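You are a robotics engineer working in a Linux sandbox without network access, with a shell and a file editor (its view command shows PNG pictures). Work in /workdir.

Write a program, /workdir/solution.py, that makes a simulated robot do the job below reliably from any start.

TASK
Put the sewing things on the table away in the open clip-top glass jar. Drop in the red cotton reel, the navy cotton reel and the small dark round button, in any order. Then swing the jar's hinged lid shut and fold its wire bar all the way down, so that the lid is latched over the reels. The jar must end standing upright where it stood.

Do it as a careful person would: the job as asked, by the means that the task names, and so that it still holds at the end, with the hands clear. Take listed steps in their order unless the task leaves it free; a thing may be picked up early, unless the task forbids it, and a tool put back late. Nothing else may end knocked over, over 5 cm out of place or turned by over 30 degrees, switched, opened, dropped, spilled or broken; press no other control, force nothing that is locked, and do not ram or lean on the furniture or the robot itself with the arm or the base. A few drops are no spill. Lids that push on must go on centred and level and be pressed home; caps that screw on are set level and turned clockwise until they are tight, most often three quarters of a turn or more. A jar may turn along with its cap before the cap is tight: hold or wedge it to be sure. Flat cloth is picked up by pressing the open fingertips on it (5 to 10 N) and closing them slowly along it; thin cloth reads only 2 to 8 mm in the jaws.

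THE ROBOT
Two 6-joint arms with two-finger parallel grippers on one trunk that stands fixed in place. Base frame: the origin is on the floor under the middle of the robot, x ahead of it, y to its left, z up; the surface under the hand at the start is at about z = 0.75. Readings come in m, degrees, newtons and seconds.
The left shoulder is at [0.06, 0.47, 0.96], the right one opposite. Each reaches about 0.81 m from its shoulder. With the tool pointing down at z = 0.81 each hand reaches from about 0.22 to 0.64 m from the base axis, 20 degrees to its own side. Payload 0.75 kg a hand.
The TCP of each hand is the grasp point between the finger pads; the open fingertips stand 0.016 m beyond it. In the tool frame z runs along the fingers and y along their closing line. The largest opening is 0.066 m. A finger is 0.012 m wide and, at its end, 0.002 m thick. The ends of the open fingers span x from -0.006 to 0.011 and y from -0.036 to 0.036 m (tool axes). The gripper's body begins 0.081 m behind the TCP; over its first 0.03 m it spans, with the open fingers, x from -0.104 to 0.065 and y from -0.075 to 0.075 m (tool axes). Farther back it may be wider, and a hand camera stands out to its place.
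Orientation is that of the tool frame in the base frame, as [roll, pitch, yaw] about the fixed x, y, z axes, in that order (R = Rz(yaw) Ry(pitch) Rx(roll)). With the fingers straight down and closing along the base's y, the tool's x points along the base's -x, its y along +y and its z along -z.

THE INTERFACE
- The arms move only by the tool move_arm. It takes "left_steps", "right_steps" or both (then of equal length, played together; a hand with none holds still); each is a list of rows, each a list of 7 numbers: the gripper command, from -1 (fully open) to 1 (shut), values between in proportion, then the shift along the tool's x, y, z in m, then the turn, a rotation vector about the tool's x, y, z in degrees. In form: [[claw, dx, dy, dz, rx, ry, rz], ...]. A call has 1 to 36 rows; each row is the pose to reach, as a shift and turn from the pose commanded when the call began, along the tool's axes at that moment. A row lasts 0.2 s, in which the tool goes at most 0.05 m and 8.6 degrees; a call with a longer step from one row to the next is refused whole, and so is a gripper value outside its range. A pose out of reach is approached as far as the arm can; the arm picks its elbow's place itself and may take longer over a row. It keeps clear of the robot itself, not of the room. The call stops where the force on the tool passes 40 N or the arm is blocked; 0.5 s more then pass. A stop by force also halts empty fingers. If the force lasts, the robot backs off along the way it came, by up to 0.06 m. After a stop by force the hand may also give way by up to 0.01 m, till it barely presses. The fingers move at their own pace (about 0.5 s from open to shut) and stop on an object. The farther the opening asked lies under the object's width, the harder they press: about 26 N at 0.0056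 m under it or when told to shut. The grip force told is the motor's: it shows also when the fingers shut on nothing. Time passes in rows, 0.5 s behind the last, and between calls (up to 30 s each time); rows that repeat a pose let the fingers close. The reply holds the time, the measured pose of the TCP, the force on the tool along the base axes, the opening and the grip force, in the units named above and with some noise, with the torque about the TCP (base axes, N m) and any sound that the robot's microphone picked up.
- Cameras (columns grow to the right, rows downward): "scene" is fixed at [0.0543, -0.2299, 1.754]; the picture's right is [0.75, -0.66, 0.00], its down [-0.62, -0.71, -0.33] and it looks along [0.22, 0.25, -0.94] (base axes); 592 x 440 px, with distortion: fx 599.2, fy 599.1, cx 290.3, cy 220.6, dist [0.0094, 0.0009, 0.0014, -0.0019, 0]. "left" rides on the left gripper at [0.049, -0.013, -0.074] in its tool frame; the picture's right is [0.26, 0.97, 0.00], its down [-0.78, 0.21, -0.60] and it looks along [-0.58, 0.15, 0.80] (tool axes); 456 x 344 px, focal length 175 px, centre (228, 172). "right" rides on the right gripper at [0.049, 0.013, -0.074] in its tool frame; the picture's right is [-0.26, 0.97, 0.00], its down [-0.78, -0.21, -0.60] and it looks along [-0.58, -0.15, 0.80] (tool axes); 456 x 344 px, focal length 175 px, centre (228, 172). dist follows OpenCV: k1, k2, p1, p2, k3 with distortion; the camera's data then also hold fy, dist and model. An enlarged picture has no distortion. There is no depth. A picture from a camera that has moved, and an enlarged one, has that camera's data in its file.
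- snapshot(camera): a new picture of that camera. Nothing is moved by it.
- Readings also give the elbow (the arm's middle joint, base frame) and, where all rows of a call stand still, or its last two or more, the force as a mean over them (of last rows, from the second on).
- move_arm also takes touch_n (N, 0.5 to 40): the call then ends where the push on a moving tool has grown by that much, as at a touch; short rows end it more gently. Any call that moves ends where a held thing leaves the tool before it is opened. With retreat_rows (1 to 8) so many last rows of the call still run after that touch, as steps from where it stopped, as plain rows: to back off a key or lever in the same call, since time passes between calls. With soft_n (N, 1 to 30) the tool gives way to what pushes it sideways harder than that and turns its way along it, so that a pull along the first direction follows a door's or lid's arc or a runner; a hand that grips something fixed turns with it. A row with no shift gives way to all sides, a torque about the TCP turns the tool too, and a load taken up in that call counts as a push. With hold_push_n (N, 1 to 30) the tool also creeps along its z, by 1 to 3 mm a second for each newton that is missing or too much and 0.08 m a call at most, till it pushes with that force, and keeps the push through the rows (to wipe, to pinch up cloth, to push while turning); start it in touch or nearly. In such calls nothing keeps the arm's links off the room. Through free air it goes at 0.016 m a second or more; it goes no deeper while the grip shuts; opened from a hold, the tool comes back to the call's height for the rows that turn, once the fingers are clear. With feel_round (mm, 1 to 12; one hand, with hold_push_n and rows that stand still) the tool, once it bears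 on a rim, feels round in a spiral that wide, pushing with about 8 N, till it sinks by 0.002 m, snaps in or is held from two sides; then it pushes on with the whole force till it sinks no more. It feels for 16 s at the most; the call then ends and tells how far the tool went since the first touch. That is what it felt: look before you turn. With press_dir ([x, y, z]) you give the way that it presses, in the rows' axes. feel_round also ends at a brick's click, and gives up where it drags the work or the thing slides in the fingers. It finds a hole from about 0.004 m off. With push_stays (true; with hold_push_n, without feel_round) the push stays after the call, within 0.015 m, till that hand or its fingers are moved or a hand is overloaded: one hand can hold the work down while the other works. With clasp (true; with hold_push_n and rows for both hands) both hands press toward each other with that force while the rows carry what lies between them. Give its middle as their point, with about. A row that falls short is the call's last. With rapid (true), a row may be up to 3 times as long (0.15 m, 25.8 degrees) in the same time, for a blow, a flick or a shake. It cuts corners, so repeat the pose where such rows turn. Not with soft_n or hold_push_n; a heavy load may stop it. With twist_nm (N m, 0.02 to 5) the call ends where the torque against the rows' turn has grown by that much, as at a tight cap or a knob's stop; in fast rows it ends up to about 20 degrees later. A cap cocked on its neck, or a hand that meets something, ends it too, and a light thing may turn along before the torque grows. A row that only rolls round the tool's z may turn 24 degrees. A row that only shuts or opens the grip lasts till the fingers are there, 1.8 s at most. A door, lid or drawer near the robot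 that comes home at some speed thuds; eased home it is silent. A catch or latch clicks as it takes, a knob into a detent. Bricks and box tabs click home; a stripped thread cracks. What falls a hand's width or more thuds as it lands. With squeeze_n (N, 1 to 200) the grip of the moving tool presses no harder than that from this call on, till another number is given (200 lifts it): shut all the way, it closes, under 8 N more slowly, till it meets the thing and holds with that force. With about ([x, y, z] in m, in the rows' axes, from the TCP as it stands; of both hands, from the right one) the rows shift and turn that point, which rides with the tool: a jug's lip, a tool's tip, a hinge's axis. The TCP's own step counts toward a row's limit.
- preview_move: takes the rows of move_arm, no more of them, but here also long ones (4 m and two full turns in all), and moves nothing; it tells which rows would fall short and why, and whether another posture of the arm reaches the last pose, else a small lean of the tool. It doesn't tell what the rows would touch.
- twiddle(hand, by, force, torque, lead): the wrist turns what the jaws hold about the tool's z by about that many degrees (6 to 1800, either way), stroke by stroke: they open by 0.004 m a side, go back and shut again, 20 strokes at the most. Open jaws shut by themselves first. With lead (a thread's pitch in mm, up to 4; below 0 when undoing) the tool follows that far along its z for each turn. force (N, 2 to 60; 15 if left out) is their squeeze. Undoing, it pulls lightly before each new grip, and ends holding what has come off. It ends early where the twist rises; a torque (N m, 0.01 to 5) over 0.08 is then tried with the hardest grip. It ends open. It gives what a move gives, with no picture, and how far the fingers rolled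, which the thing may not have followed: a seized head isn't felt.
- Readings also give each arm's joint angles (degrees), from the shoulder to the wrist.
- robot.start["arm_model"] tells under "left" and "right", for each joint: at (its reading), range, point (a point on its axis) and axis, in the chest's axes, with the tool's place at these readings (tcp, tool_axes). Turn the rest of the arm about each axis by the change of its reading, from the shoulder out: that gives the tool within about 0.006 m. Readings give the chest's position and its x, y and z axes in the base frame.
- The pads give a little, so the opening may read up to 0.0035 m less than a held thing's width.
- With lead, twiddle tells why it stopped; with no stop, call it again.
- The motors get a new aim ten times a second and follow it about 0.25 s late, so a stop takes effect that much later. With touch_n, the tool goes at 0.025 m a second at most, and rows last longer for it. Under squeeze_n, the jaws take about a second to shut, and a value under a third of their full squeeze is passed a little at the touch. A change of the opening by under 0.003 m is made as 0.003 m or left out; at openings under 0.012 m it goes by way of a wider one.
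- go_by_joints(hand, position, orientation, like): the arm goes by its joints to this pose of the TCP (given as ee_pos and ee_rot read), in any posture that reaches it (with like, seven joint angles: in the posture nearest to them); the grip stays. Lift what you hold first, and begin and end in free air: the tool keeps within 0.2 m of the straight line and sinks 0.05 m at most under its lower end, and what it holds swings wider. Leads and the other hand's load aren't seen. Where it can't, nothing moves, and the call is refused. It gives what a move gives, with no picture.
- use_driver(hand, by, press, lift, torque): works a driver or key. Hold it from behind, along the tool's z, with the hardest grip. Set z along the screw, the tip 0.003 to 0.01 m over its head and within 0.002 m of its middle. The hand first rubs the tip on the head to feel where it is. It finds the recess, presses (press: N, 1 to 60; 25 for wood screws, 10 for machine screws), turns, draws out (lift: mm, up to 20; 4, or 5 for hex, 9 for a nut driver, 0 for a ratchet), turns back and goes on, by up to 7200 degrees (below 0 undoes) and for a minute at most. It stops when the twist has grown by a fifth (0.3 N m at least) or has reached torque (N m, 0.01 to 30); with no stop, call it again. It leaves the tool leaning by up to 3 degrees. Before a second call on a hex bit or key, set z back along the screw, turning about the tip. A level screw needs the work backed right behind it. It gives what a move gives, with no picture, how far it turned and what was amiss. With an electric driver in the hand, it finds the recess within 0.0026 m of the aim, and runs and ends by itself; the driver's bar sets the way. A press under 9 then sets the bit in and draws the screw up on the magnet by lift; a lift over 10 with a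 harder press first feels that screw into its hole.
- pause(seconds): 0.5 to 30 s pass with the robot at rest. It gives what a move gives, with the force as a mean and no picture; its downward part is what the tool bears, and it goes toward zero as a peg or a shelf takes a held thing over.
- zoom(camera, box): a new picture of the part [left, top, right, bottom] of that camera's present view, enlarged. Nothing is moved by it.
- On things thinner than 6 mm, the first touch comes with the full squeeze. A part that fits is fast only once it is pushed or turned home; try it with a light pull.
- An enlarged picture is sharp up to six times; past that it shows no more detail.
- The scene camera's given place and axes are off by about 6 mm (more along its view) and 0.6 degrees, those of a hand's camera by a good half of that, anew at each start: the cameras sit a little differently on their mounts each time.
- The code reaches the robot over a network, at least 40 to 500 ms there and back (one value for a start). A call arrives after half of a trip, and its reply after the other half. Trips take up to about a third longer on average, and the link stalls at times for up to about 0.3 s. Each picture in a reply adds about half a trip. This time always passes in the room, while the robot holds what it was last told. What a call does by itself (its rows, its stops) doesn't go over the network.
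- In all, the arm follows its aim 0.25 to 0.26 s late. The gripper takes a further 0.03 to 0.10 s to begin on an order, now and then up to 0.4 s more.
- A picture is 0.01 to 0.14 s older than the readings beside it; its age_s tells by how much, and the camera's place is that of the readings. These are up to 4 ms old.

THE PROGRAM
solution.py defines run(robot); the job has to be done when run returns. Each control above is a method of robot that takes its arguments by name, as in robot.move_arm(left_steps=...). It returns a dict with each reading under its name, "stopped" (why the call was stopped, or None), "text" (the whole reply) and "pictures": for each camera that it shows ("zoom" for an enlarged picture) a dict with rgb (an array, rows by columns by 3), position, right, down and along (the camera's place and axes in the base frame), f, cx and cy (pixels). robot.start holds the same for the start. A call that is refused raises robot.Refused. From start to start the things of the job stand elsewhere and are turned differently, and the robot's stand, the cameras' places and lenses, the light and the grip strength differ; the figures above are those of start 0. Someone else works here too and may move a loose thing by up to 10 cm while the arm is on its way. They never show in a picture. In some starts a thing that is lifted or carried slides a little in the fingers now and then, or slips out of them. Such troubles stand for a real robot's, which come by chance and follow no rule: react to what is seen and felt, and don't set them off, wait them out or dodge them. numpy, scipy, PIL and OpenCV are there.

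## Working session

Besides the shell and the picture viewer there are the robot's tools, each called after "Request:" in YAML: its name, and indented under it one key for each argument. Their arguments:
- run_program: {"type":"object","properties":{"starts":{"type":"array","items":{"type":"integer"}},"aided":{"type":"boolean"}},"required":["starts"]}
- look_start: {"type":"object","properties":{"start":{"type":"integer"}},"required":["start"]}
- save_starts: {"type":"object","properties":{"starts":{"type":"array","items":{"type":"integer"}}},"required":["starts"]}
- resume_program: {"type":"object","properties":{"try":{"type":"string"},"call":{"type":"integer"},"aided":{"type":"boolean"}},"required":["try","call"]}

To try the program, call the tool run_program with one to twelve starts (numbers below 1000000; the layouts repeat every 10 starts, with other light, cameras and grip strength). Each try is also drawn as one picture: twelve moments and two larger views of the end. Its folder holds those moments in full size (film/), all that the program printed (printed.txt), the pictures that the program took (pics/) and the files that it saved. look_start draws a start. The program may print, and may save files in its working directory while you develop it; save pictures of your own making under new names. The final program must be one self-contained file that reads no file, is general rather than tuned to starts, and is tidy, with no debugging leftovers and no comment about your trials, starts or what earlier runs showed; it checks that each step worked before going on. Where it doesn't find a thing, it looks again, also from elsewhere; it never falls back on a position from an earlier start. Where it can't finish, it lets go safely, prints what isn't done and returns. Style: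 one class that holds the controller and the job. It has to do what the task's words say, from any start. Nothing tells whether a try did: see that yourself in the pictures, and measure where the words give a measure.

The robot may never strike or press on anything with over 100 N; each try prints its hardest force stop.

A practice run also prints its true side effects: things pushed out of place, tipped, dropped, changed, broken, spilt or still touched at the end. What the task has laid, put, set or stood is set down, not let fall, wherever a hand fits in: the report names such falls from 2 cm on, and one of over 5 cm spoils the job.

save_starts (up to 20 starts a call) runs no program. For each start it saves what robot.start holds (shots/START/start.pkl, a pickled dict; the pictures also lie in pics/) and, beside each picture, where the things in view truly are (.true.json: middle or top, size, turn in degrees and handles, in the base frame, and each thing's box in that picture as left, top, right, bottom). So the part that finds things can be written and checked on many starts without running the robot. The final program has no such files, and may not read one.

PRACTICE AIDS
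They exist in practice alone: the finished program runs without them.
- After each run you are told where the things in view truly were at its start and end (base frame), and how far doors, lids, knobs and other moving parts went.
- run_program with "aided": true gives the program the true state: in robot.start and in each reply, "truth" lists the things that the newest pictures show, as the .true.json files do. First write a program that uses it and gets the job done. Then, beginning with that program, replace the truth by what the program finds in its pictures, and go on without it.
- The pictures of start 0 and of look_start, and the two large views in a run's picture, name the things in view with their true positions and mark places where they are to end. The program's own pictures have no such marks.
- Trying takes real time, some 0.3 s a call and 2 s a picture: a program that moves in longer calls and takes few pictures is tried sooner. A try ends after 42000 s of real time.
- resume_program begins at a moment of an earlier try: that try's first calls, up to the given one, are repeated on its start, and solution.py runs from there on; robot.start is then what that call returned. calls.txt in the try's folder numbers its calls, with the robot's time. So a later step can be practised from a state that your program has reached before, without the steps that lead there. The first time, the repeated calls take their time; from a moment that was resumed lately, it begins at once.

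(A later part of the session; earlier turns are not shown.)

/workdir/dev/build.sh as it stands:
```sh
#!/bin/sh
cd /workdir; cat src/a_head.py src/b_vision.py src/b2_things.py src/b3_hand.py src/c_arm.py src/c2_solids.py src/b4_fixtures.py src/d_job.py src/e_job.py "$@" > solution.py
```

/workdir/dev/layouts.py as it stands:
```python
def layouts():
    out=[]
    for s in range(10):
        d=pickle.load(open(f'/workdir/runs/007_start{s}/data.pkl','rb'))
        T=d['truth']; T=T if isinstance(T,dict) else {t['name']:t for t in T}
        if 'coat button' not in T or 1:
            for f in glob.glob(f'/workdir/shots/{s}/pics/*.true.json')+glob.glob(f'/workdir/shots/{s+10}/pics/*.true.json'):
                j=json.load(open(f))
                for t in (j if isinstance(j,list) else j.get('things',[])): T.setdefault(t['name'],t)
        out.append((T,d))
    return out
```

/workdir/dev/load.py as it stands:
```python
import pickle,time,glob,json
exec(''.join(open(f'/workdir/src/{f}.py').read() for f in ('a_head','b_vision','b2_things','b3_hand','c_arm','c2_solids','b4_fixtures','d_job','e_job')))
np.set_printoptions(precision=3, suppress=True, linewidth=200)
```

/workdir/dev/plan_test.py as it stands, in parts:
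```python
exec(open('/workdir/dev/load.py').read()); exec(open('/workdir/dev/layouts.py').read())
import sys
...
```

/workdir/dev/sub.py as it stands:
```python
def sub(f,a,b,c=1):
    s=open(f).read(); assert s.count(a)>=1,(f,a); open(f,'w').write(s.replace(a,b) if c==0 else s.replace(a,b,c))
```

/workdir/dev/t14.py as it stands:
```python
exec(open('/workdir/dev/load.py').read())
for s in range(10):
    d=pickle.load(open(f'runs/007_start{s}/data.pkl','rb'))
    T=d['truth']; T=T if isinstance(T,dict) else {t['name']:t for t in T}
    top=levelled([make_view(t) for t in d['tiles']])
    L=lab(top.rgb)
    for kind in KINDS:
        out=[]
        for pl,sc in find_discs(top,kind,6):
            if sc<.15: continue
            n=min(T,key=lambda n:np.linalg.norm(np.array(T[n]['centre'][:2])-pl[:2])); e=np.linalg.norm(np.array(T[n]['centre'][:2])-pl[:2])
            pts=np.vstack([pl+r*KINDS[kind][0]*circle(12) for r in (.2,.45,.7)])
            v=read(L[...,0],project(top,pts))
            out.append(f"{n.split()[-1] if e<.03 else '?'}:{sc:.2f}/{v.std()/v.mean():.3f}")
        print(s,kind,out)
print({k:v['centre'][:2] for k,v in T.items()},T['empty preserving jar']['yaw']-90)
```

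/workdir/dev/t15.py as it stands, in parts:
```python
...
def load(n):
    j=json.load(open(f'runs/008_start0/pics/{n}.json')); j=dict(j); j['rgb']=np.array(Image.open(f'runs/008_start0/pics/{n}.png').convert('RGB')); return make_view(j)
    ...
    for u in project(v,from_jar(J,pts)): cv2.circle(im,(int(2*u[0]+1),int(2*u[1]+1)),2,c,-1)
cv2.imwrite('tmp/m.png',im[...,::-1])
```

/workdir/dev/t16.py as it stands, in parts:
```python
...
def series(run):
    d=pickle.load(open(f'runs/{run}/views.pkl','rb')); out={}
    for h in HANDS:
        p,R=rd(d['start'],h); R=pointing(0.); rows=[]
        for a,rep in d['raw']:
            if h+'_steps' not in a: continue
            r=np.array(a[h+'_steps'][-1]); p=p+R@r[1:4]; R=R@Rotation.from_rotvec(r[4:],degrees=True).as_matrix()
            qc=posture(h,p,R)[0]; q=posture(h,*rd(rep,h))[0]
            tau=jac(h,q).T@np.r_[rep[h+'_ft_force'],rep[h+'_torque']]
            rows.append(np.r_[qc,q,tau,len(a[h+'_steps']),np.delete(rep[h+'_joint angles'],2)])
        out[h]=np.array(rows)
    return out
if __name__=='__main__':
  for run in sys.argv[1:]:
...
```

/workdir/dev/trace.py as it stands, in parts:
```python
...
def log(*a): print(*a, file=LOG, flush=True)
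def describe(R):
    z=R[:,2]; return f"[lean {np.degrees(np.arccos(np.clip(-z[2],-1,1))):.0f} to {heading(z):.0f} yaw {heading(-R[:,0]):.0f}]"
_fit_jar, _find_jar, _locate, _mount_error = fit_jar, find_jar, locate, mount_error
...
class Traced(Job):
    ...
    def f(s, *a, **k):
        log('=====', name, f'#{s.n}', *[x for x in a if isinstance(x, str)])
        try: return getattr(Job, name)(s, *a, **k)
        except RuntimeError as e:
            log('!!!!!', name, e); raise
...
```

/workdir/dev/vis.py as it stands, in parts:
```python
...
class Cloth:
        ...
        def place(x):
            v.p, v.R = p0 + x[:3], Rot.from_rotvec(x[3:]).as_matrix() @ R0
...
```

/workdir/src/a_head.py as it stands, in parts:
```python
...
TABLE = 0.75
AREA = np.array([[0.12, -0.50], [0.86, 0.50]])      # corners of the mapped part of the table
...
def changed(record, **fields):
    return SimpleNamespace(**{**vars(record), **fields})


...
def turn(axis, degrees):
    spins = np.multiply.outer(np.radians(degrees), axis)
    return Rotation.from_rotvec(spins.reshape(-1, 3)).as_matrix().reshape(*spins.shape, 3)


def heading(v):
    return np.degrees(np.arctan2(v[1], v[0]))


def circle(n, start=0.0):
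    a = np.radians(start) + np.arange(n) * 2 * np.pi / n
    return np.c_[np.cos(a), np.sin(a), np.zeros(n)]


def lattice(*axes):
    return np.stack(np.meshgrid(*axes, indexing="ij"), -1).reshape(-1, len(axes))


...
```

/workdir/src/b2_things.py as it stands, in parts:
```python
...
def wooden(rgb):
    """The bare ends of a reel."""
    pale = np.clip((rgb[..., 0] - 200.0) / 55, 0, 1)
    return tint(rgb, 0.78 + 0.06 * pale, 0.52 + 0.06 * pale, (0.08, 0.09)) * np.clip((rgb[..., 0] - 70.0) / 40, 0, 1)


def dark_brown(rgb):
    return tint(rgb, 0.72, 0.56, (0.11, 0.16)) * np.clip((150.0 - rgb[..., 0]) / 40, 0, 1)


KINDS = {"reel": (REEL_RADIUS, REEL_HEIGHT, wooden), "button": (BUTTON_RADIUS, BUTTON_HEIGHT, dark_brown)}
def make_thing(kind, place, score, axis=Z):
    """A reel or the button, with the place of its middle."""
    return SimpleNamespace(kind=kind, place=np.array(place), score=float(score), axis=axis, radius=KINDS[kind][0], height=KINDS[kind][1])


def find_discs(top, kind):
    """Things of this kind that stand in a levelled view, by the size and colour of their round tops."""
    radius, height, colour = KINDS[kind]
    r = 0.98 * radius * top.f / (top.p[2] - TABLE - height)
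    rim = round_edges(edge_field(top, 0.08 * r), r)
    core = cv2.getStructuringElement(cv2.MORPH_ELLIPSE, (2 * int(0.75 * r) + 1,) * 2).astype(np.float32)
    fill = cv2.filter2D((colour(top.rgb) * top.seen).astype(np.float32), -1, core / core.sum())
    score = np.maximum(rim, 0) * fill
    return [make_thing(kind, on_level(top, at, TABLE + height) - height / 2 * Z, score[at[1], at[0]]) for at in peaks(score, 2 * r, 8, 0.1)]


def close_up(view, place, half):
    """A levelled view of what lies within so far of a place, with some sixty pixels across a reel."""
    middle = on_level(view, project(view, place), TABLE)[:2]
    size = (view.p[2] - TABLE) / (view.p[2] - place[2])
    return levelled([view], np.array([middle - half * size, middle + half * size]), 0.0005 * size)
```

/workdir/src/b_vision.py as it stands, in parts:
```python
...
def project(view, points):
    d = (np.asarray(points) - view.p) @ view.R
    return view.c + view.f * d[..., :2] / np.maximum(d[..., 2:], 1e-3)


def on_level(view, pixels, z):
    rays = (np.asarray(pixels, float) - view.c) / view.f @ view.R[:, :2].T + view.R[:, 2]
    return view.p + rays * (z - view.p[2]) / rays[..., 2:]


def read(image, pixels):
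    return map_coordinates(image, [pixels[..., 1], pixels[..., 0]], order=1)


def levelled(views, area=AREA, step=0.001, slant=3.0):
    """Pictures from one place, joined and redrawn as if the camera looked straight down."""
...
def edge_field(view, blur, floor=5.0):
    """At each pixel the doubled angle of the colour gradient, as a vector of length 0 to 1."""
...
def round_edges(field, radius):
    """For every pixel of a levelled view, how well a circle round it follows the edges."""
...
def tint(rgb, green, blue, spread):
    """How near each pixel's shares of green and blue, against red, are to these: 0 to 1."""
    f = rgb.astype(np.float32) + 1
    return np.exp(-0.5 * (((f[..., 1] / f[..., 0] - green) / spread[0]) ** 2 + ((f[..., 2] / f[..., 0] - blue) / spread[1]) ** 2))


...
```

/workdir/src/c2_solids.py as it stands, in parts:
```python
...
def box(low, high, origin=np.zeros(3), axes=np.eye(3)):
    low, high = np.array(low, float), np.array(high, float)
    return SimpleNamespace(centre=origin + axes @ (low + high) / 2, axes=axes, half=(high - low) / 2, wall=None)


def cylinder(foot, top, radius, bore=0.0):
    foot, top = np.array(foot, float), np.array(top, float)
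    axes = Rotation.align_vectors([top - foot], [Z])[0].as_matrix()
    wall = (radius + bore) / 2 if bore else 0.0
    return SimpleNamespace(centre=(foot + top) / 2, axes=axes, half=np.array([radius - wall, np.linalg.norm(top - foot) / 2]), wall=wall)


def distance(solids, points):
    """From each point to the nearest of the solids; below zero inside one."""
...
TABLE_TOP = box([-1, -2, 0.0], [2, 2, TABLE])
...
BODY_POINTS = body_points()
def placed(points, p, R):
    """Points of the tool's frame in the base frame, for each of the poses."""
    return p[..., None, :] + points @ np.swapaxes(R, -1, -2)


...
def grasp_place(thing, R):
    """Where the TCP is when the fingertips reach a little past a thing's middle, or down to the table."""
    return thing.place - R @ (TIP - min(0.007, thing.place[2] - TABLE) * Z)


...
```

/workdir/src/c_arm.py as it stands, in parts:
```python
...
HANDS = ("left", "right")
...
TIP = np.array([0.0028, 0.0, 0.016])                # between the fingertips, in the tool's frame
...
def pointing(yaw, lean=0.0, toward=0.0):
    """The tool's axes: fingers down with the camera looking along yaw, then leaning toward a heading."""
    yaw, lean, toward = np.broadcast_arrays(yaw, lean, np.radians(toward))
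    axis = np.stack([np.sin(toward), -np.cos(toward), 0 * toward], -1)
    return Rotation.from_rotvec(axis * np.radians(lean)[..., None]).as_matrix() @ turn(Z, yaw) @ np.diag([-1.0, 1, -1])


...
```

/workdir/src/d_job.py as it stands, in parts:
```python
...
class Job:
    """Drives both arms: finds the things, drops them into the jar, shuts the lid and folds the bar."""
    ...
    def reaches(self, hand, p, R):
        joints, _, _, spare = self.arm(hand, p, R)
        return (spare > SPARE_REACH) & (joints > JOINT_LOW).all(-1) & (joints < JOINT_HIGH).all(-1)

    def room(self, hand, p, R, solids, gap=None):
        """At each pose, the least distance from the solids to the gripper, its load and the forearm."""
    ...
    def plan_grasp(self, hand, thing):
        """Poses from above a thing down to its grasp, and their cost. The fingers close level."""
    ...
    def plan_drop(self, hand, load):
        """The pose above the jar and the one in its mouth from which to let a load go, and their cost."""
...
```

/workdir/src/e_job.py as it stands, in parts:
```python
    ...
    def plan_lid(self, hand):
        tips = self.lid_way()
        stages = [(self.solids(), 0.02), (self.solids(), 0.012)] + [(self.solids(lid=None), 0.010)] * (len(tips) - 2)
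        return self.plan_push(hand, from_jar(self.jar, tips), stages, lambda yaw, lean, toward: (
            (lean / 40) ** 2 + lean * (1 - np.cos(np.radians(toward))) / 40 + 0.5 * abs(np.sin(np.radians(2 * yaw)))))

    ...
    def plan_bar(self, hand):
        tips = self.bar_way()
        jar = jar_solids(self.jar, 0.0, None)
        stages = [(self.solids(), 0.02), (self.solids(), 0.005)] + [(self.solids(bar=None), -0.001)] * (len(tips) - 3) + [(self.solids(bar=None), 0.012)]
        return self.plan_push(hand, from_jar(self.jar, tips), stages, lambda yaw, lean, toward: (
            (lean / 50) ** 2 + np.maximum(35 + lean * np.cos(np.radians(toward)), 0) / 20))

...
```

```bash
cd /workdir; cat > dev/rand.py <<'E'
def random_job(rng):
    st=START
    j=Job(SimpleNamespace(start=st))
    while True:
        m=np.array([rng.choice([.6,.6,.6,.65,.7]),rng.choice([.05,.1,.15]),0])
        c=m[:2]+[rng.uniform(-.33,-.18),rng.uniform(-.115,.05)]
        if .27<c[0]<.425 and -.05<c[1]<.18: break
    j.jar=np.array([*c,0,rng.uniform(-180,180)]); x,y,_=m; knob=m+[0,.075,0]
    j.fixtures=[box([-0.076, -0.076, TABLE], [0.076, 0.076, TABLE + 0.098], m), cylinder([x, y, TABLE], [x, y, TABLE + 0.155], 0.056),
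        cylinder([x, y, TABLE + 0.175], knob + (TABLE + 0.175) * Z, 0.016), cylinder(knob + (TABLE + 0.17) * Z, knob + (TABLE + 0.218) * Z, 0.018),
        cylinder([x,y+.2,TABLE],[x,y+.2,TABLE+.039],.077), box([-.036,-.05,0],[.036,.05,.034],m+[-.17,.2,TABLE],turn(Z,20))]
    xs,ys=(np.arange(lo,hi,.001) for lo,hi in zip(*AREA))
    j.cloth=SimpleNamespace(p=np.array([.3,0,1.75]),R=np.c_[Y,X,-Z],f=1000.,c=(np.array([0,.3])-AREA[0][::-1])/.001)
    j.pattern=((xs[:,None]>max(.19,x-.43))&(ys>y-.42)&(ys<y+.3)).astype(np.float32)
    j.mill=m
    return j
START=pickle.load(open('/workdir/shots/0/start.pkl','rb'))
def random_thing(j,rng,kind,lo=.08,hi=.2):
    while True:
        p=j.jar[:3]+np.sqrt(rng.uniform(lo*lo,hi*hi))*circle(1,rng.uniform(0,360))[0]+(TABLE+KINDS[kind][1]/2)*Z
        if p[0]>max(.205,j.mill[0]-.41) and distance(j.fixtures,p)>.03: return make_thing(kind,p,1)
E
cat > dev/t18.py <<'E'
exec(open('/workdir/dev/load.py').read()); exec(open('/workdir/dev/rand.py').read())
rng=np.random.default_rng(0)
def feasible(j,th,R,p,gap,need):
    best=-1
    solids=j.solids()
    for h in HANDS:
        ok=j.reaches(h,p,R)&j.reaches(h,p-.04*R[...,2],R)
        P,Q=p[ok],R[ok]
        if not len(P): continue
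        r=np.minimum(distance(solids+[TABLE_TOP],placed(BODY_POINTS,P,Q)).min(-1),1)
        k=r>need; P,Q=P[k],Q[k]
        if not len(P): continue
        r=np.min([j.room(h,P-b*Q[...,2],Q,solids,gap)-.1*b for b in (0,.02,.04)],0)
        best=max(best,r.max())
    return best>need
res=[]
for n in range(150):
    j=random_job(rng); kind=('reel','button')[n%2]; th=random_thing(j,rng,kind,.075,.16)
    a=any(j.plan_grasp(h,th)[0] is not None for h in HANDS)
    b=c=d=e=a
    if not a:
        yaw,lean=lattice(np.arange(0,360,6),np.arange(-54,55,6)).T; R=pointing(yaw,lean,yaw); p=grasp_place(th,R)
        b=c=d=e=feasible(j,th,R,p,.044,.003)
        if not b:
            c=d=e=any(feasible(j,th,R,p+dy*R[...,1]+(dz if kind=='reel' else 0)*Z,.04+2*abs(dy),.003) for dy,dz in ((0,.011),(.012,.011),(-.012,.011)))
            if not c:
                yaw,lean,roll=lattice(np.arange(0,360,8),np.arange(-56,57,8),[-30,-20,-10,10,20,30]).T; R=pointing(yaw,lean,yaw)@turn(X,roll); p=grasp_place(th,R)
                d=e=feasible(j,th,R,p+(.008 if kind=='reel' else 0)*Z,.046,.003)
                if not d:
                    yaw,lean,to=lattice(np.arange(0,360,15),np.arange(0,71,10),np.arange(0,360,15)).T; R=pointing(yaw,lean,to); p=th.place-R@TIP
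                    e=feasible(j,th,R,p,0,.003)
        print(n,kind,'r',round(np.linalg.norm(th.place[:2]-j.jar[:2]),3),th.place[:2],'jar',j.jar,'mill',j.mill[:2],int(b),int(c),int(d),int(e),flush=True)
    res.append((a,b,c,d,e))
print(np.mean(res,0))
E
time python3 dev/t18.py
```

```text
16 reel r 0.107 [0.213 0.111] jar [  0.304   0.056   0.    -76.201] mill [0.6  0.15] 0 0 1 1
29 button r 0.086 [0.263 0.078] jar [  0.339   0.119   0.    104.28 ] mill [0.6  0.15] 1 1 1 1
30 reel r 0.096 [ 0.485 -0.007] jar [  0.391   0.016   0.    175.93 ] mill [0.6  0.05] 0 1 1 1
54 reel r 0.095 [ 0.265 -0.022] jar [ 0.349  0.022  0.    99.916] mill [0.6 0.1] 1 1 1 1
62 reel r 0.084 [0.266 0.043] jar [   0.346    0.07     0.    -101.856] mill [0.6  0.05] 1 1 1 1
67 button r 0.077 [0.325 0.099] jar [  0.401   0.09    0.    -85.729] mill [0.6  0.05] 1 1 1 1
99 button r 0.093 [0.473 0.07 ] jar [  0.38    0.074   0.    -63.914] mill [0.6  0.05] 0 0 0 0
121 button r 0.111 [0.5   0.084] jar [   0.388    0.084    0.    -169.817] mill [0.65 0.1 ] 0 0 0 0
123 button r 0.077 [0.392 0.173] jar [ 0.352  0.108  0.    56.319] mill [0.6  0.15] 1 1 1 1
130 reel r 0.115 [0.519 0.086] jar [   0.404    0.076    0.    -151.901] mill [0.65 0.05] 0 0 1 1
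132 reel r 0.08 [ 0.251 -0.047] jar [   0.327   -0.021    0.    -156.164] mill [0.65 0.05] 0 0 1 1
[0.927 0.96  0.967 0.987 0.987]
real	0m23.453s
user	0m43.282s
sys	0m0.653s
```

```bash
cd /workdir; cat > dev/t19.py <<'E'
exec(open('/workdir/dev/load.py').read())
import re,sys
tiles=[]
for run in sys.argv[1:]:
    d=pickle.load(open(f'runs/{run}/views.pkl','rb')); V={v[0]:v for v in d['views']}
    L=open(f'runs/{run}/log.txt').read().split('\n'); last=None
    for i,l in enumerate(L):
        if l.startswith('   spot'):
            n=int(re.match(r'#(\d+)',L[i-1]).group(1)); kind=l.split()[1]
            m=re.search(r'array\(\[(.*?)\]\)',l)
            if m: pl=np.array(eval(m.group(1)))
            else:
                T=V[n][7]; p=V[n][3][0]; pl=min((np.array(t['centre']) for k,t in T.items() if kind in k),key=lambda c:np.linalg.norm(c[:2]-p[:2]))
            top=close_up(V[n][2],pl,.035); f=find_discs(top,kind)
            im=cv2.resize(np.where(top.seen[...,None],top.rgb,top.rgb//2+[0,0,100]).astype(np.uint8),(120,120))
            c=top.rgb[top.rgb.shape[0]//2-8:top.rgb.shape[0]//2+8,top.rgb.shape[1]//2-8:top.rgb.shape[1]//2+8].reshape(-1,3).mean(0)
            im=np.vstack([im,np.zeros((26,120,3),np.uint8)])
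            cv2.putText(im,f"{run[-1]}#{n} {f[0].score if f else 0:.2f}",(2,131),0,.38,(255,255,255),1); cv2.putText(im,f"{c[0]:.0f} {c[1]/c[0]:.2f} {c[2]/c[0]:.2f}",(2,143),0,.38,(255,255,255),1)
            tiles.append(im)
while len(tiles)%11: tiles.append(tiles[0]*0)
cv2.imwrite('tmp/m.png',np.vstack([np.hstack(tiles[i:i+11]) for i in range(0,len(tiles),11)])[...,::-1])
E
python3 dev/t19.py 010_start0 010_start1 010_start2 010_start9
```

```text
(no output)
```

View /workdir/tmp/m.png

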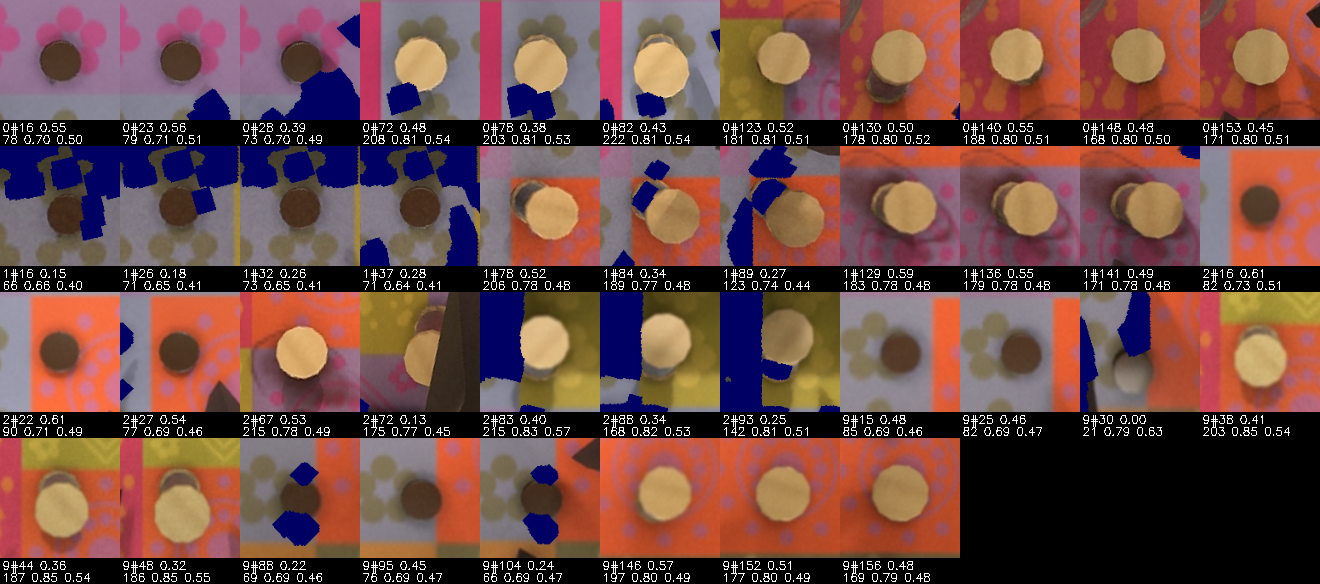

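```bash
cd /workdir; cat > dev/t20.py <<'E'
exec(open('/workdir/dev/load.py').read())
import re,sys
def cases(runs):
  for run in runs:
    d=pickle.load(open(f'runs/{run}/views.pkl','rb')); V={v[0]:v for v in d['views']}
    L=open(f'runs/{run}/log.txt').read().split('\n')
    for i,l in enumerate(L):
        if l.startswith('   spot') and 'None' not in l:
            n=int(re.match(r'#(\d+)',L[i-1]).group(1)); kind=l.split()[1]
            yield run,n,kind,np.array(eval(re.search(r'array\(\[(.*?)\]\)',l).group(1))),changed(V[n][2],seen=V[n][2].seen|True)
if __name__=='__main__':
  C=list(cases(sys.argv[1:]))
  for kind in KINDS:
    radius,height,colour=KINDS[kind]
    for step in (.0005,.0008,.0011):
      out=[]
      for run,n,k,pl,v in C:
        if k!=kind: continue
        at=pl+height/2*Z; size=(v.p[2]-TABLE)/(v.p[2]-at[2]); mid=on_level(v,project(v,at),TABLE)[:2]
        top=levelled([v],np.array([mid-.03*size,mid+.03*size]),step*size); r=radius*top.f/(top.p[2]-at[2])
        f=edge_field(top,.08*r); m=top.rgb.shape[0]//2
        out.append([round_edges(f,r*s)[m-4:m+5,m-4:m+5].max() for s in (.9,.94,.98,1.02,1.06)])
      print(kind,step,'mean',np.mean(out,0),'min',np.min(out,0))
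E
python3 dev/t20.py 010_start0 010_start1 010_start2 010_start9
```

```text
reel 0.0005 mean [0.457 0.559 0.594 0.55  0.45 ] min [0.303 0.389 0.437 0.418 0.339]
reel 0.0008 mean [0.593 0.682 0.707 0.659 0.562] min [0.419 0.515 0.558 0.526 0.433]
reel 0.0011 mean [0.7   0.765 0.772 0.729 0.641] min [0.52  0.602 0.624 0.592 0.504]
button 0.0005 mean [0.476 0.538 0.552 0.518 0.452] min [0.391 0.447 0.453 0.404 0.317]
button 0.0008 mean [0.61  0.667 0.681 0.661 0.609] min [0.506 0.58  0.581 0.532 0.455]
button 0.0011 mean [0.698 0.746 0.757 0.747 0.71 ] min [0.592 0.668 0.665 0.634 0.581]
```

```bash
cd /workdir; python3 - <<'E'
exec(open('dev/sub.py').read())
sub('src/b2_things.py','with some sixty pixels across a reel','at a millimetre a pixel there')
sub('src/b2_things.py','0.0005 * size','0.001 * size')
sub('src/b2_things.py','r = 0.98 * radius','r = 0.97 * radius')
sub('src/b2_things.py',"tint(rgb, 0.78 + 0.06 * pale, 0.52 + 0.06 * pale, (0.08, 0.09))","tint(rgb, 0.80 + 0.04 * pale, 0.52 + 0.06 * pale, (0.10, 0.10))")
sub('src/b2_things.py',"tint(rgb, 0.72, 0.56, (0.11, 0.16))","tint(rgb, 0.70, 0.52, (0.11, 0.16))")
E
cat > dev/t21.py <<'E'
exec(open('/workdir/dev/load.py').read()); exec(open('/workdir/dev/layouts.py').read())
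import sys
pos={k:[] for k in KINDS}; neg={k:[] for k in KINDS}; ims=[]
for run in sys.argv[1:]:
    d=pickle.load(open(f'runs/{run}/views.pkl','rb'))
    for n,h,v,pose,jar,lid,bar,T in d['views']:
        v=changed(v,seen=v.seen|True); off=np.r_[jar[:2]-T['empty preserving jar']['centre'][:2],0]
        for kind in KINDS:
            mid=np.r_[pose[0][:2],TABLE+KINDS[kind][1]]
            if (mid-v.p)@v.R[:,2]<.03: continue
            top=close_up(v,mid,.13)
            for t in find_discs(top,kind):
                near=[k for k,x in T.items() if kind in k and np.linalg.norm((x['centre']+off-t.place)[:2])<.012]
                if np.linalg.norm((t.place-jar[:3])[:2])<.055: continue
                (pos if near else neg)[kind].append((round(t.score,2),run[-1],n))
                if (near and t.score<.45) or (not near and t.score>.3):
                    im=cv2.resize(close_up(v,t.place+t.height/2*Z,.035).rgb,(100,100)); cv2.putText(im,f"{'+' if near else '-'}{kind[0]} {t.score:.2f} {run[-1]}#{n}",(1,10),0,.35,(255,255,255),1); ims.append(im)
for k in KINDS: print(k,'pos',len(pos[k]),sorted(pos[k])[:12],'\n   neg',sorted(neg[k])[::-1][:12])
while len(ims)%12: ims.append(ims[0]*0)
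cv2.imwrite('tmp/m.png',np.vstack([np.hstack(ims[i:i+12]) for i in range(0,len(ims),12)])[...,::-1])
E
python3 dev/t21.py 010_start0 010_start1 010_start2 010_start9; python3 dev/t14.py 2>&1 | cut -c1-150 | head -5
```

```text
reel pos 47 [(0.11, '2', 112), (0.12, '2', 175), (0.17, '9', 104), (0.18, '2', 72), (0.21, '2', 169), (0.22, '1', 58), (0.29, '2', 107), (0.37, '0', 28), (0.43, '0', 96), (0.5, '1', 89), (0.5, '9', 66), (0.53, '0', 44)] 
   neg [(0.29, '9', 193), (0.23, '0', 172), (0.22, '0', 101), (0.22, '0', 101), (0.2, '2', 107), (0.2, '2', 107), (0.2, '1', 37), (0.2, '1', 32), (0.2, '1', 13), (0.2, '0', 96), (0.2, '0', 96), (0.19, '2', 112)]
button pos 16 [(0.11, '9', 30), (0.46, '1', 16), (0.48, '1', 26), (0.48, '1', 32), (0.5, '1', 37), (0.63, '9', 104), (0.64, '9', 88), (0.67, '0', 28), (0.69, '9', 95), (0.71, '9', 25), (0.74, '9', 15), (0.76, '0', 16)] 
   neg [(0.32, '1', 84), (0.32, '0', 130), (0.31, '9', 95), (0.31, '9', 88), (0.28, '9', 44), (0.28, '9', 38), (0.27, '0', 96), (0.26, '1', 78), (0.25, '1', 129), (0.25, '1', 89), (0.25, '0', 148), (0.24, '9', 152)]
Traceback (most recent call last):
  File "/workdir/dev/t14.py", line 9, in <module>
    for pl,sc in find_discs(top,kind,6):
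                 ~~~~~~~~~~^^^^^^^^^^^^
TypeError: find_discs() takes 2 positional arguments but 3 were given
```

View /workdir/tmp/m.png

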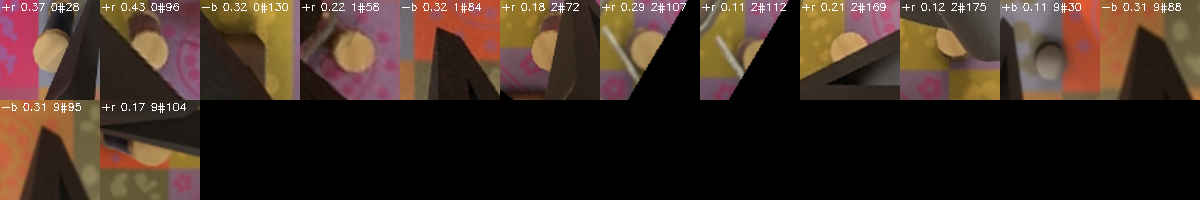

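```bash
cd /workdir; cat > dev/t22.py <<'E'
exec(open('/workdir/dev/load.py').read()); exec(open('/workdir/dev/rand.py').read())
import sys
def describe(R):
    z=R[:,2]; return f"[lean {np.degrees(np.arccos(np.clip(-z[2],-1,1))):.0f} to {heading(z):.0f} yaw {heading(-R[:,0]):.0f}]"
rng=np.random.default_rng(int(sys.argv[1])); res=[]
for n in range(int(sys.argv[2])):
    j=random_job(rng)
    th=make_thing('reel',[0,0,TABLE+.017],1); R=pointing(0.); load=changed(th,place=R.T@(th.place-grasp_place(th,R)))
    d=min(j.plan_drop(h,load)[1] for h in HANDS)
    l=min(j.plan_lid(h)[1] for h in HANDS); j.lid=0.
    b=min(j.plan_bar(h)[1] for h in HANDS)
    res.append((d,l,b))
    if max(d-3,l,b)>4.5: print(n,'jar',j.jar,'mill',j.mill[:2],np.array(res[-1]),flush=True)
print('infeasible',np.isinf(res).mean(0),'median',np.median(res,0))
E
export OMP_NUM_THREADS=1 OPENBLAS_NUM_THREADS=1; python3 dev/t22.py 1 70 > tmp/a.txt & python3 dev/t22.py 2 70 > tmp/b.txt; wait; cat tmp/a.txt tmp/b.txt
```

```text
21 jar [  0.352   0.017   0.    178.611] mill [0.6 0.1] [2.843 4.642 1.604]
26 jar [  0.384   0.134   0.    150.369] mill [0.6  0.15] [2.641 4.691 1.774]
31 jar [  0.411   0.018   0.    175.759] mill [0.6 0.1] [3.546   inf 1.488]
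45 jar [  0.388   0.143   0.    163.494] mill [0.65 0.1 ] [2.356   inf 1.676]
46 jar [  0.371   0.174   0.    157.951] mill [0.6  0.15] [2.53    inf 1.756]
58 jar [  0.415   0.042   0.    160.886] mill [0.6  0.05] [3.14 4.69 1.56]
infeasible [0.    0.043 0.   ] median [2.631 2.062 1.619]
10 jar [  0.395   0.099   0.    170.524] mill [0.6  0.15] [2.63    inf 1.611]
17 jar [   0.272    0.084    0.    -176.47 ] mill [0.6  0.15] [2.434 2.072   inf]
27 jar [  0.416   0.085   0.    168.371] mill [0.6 0.1] [2.943   inf 1.413]
43 jar [  0.372   0.082   0.    164.31 ] mill [0.7  0.05] [2.371 4.772 1.881]
infeasible [0.    0.029 0.014] median [2.644 1.94  1.49 ]
```

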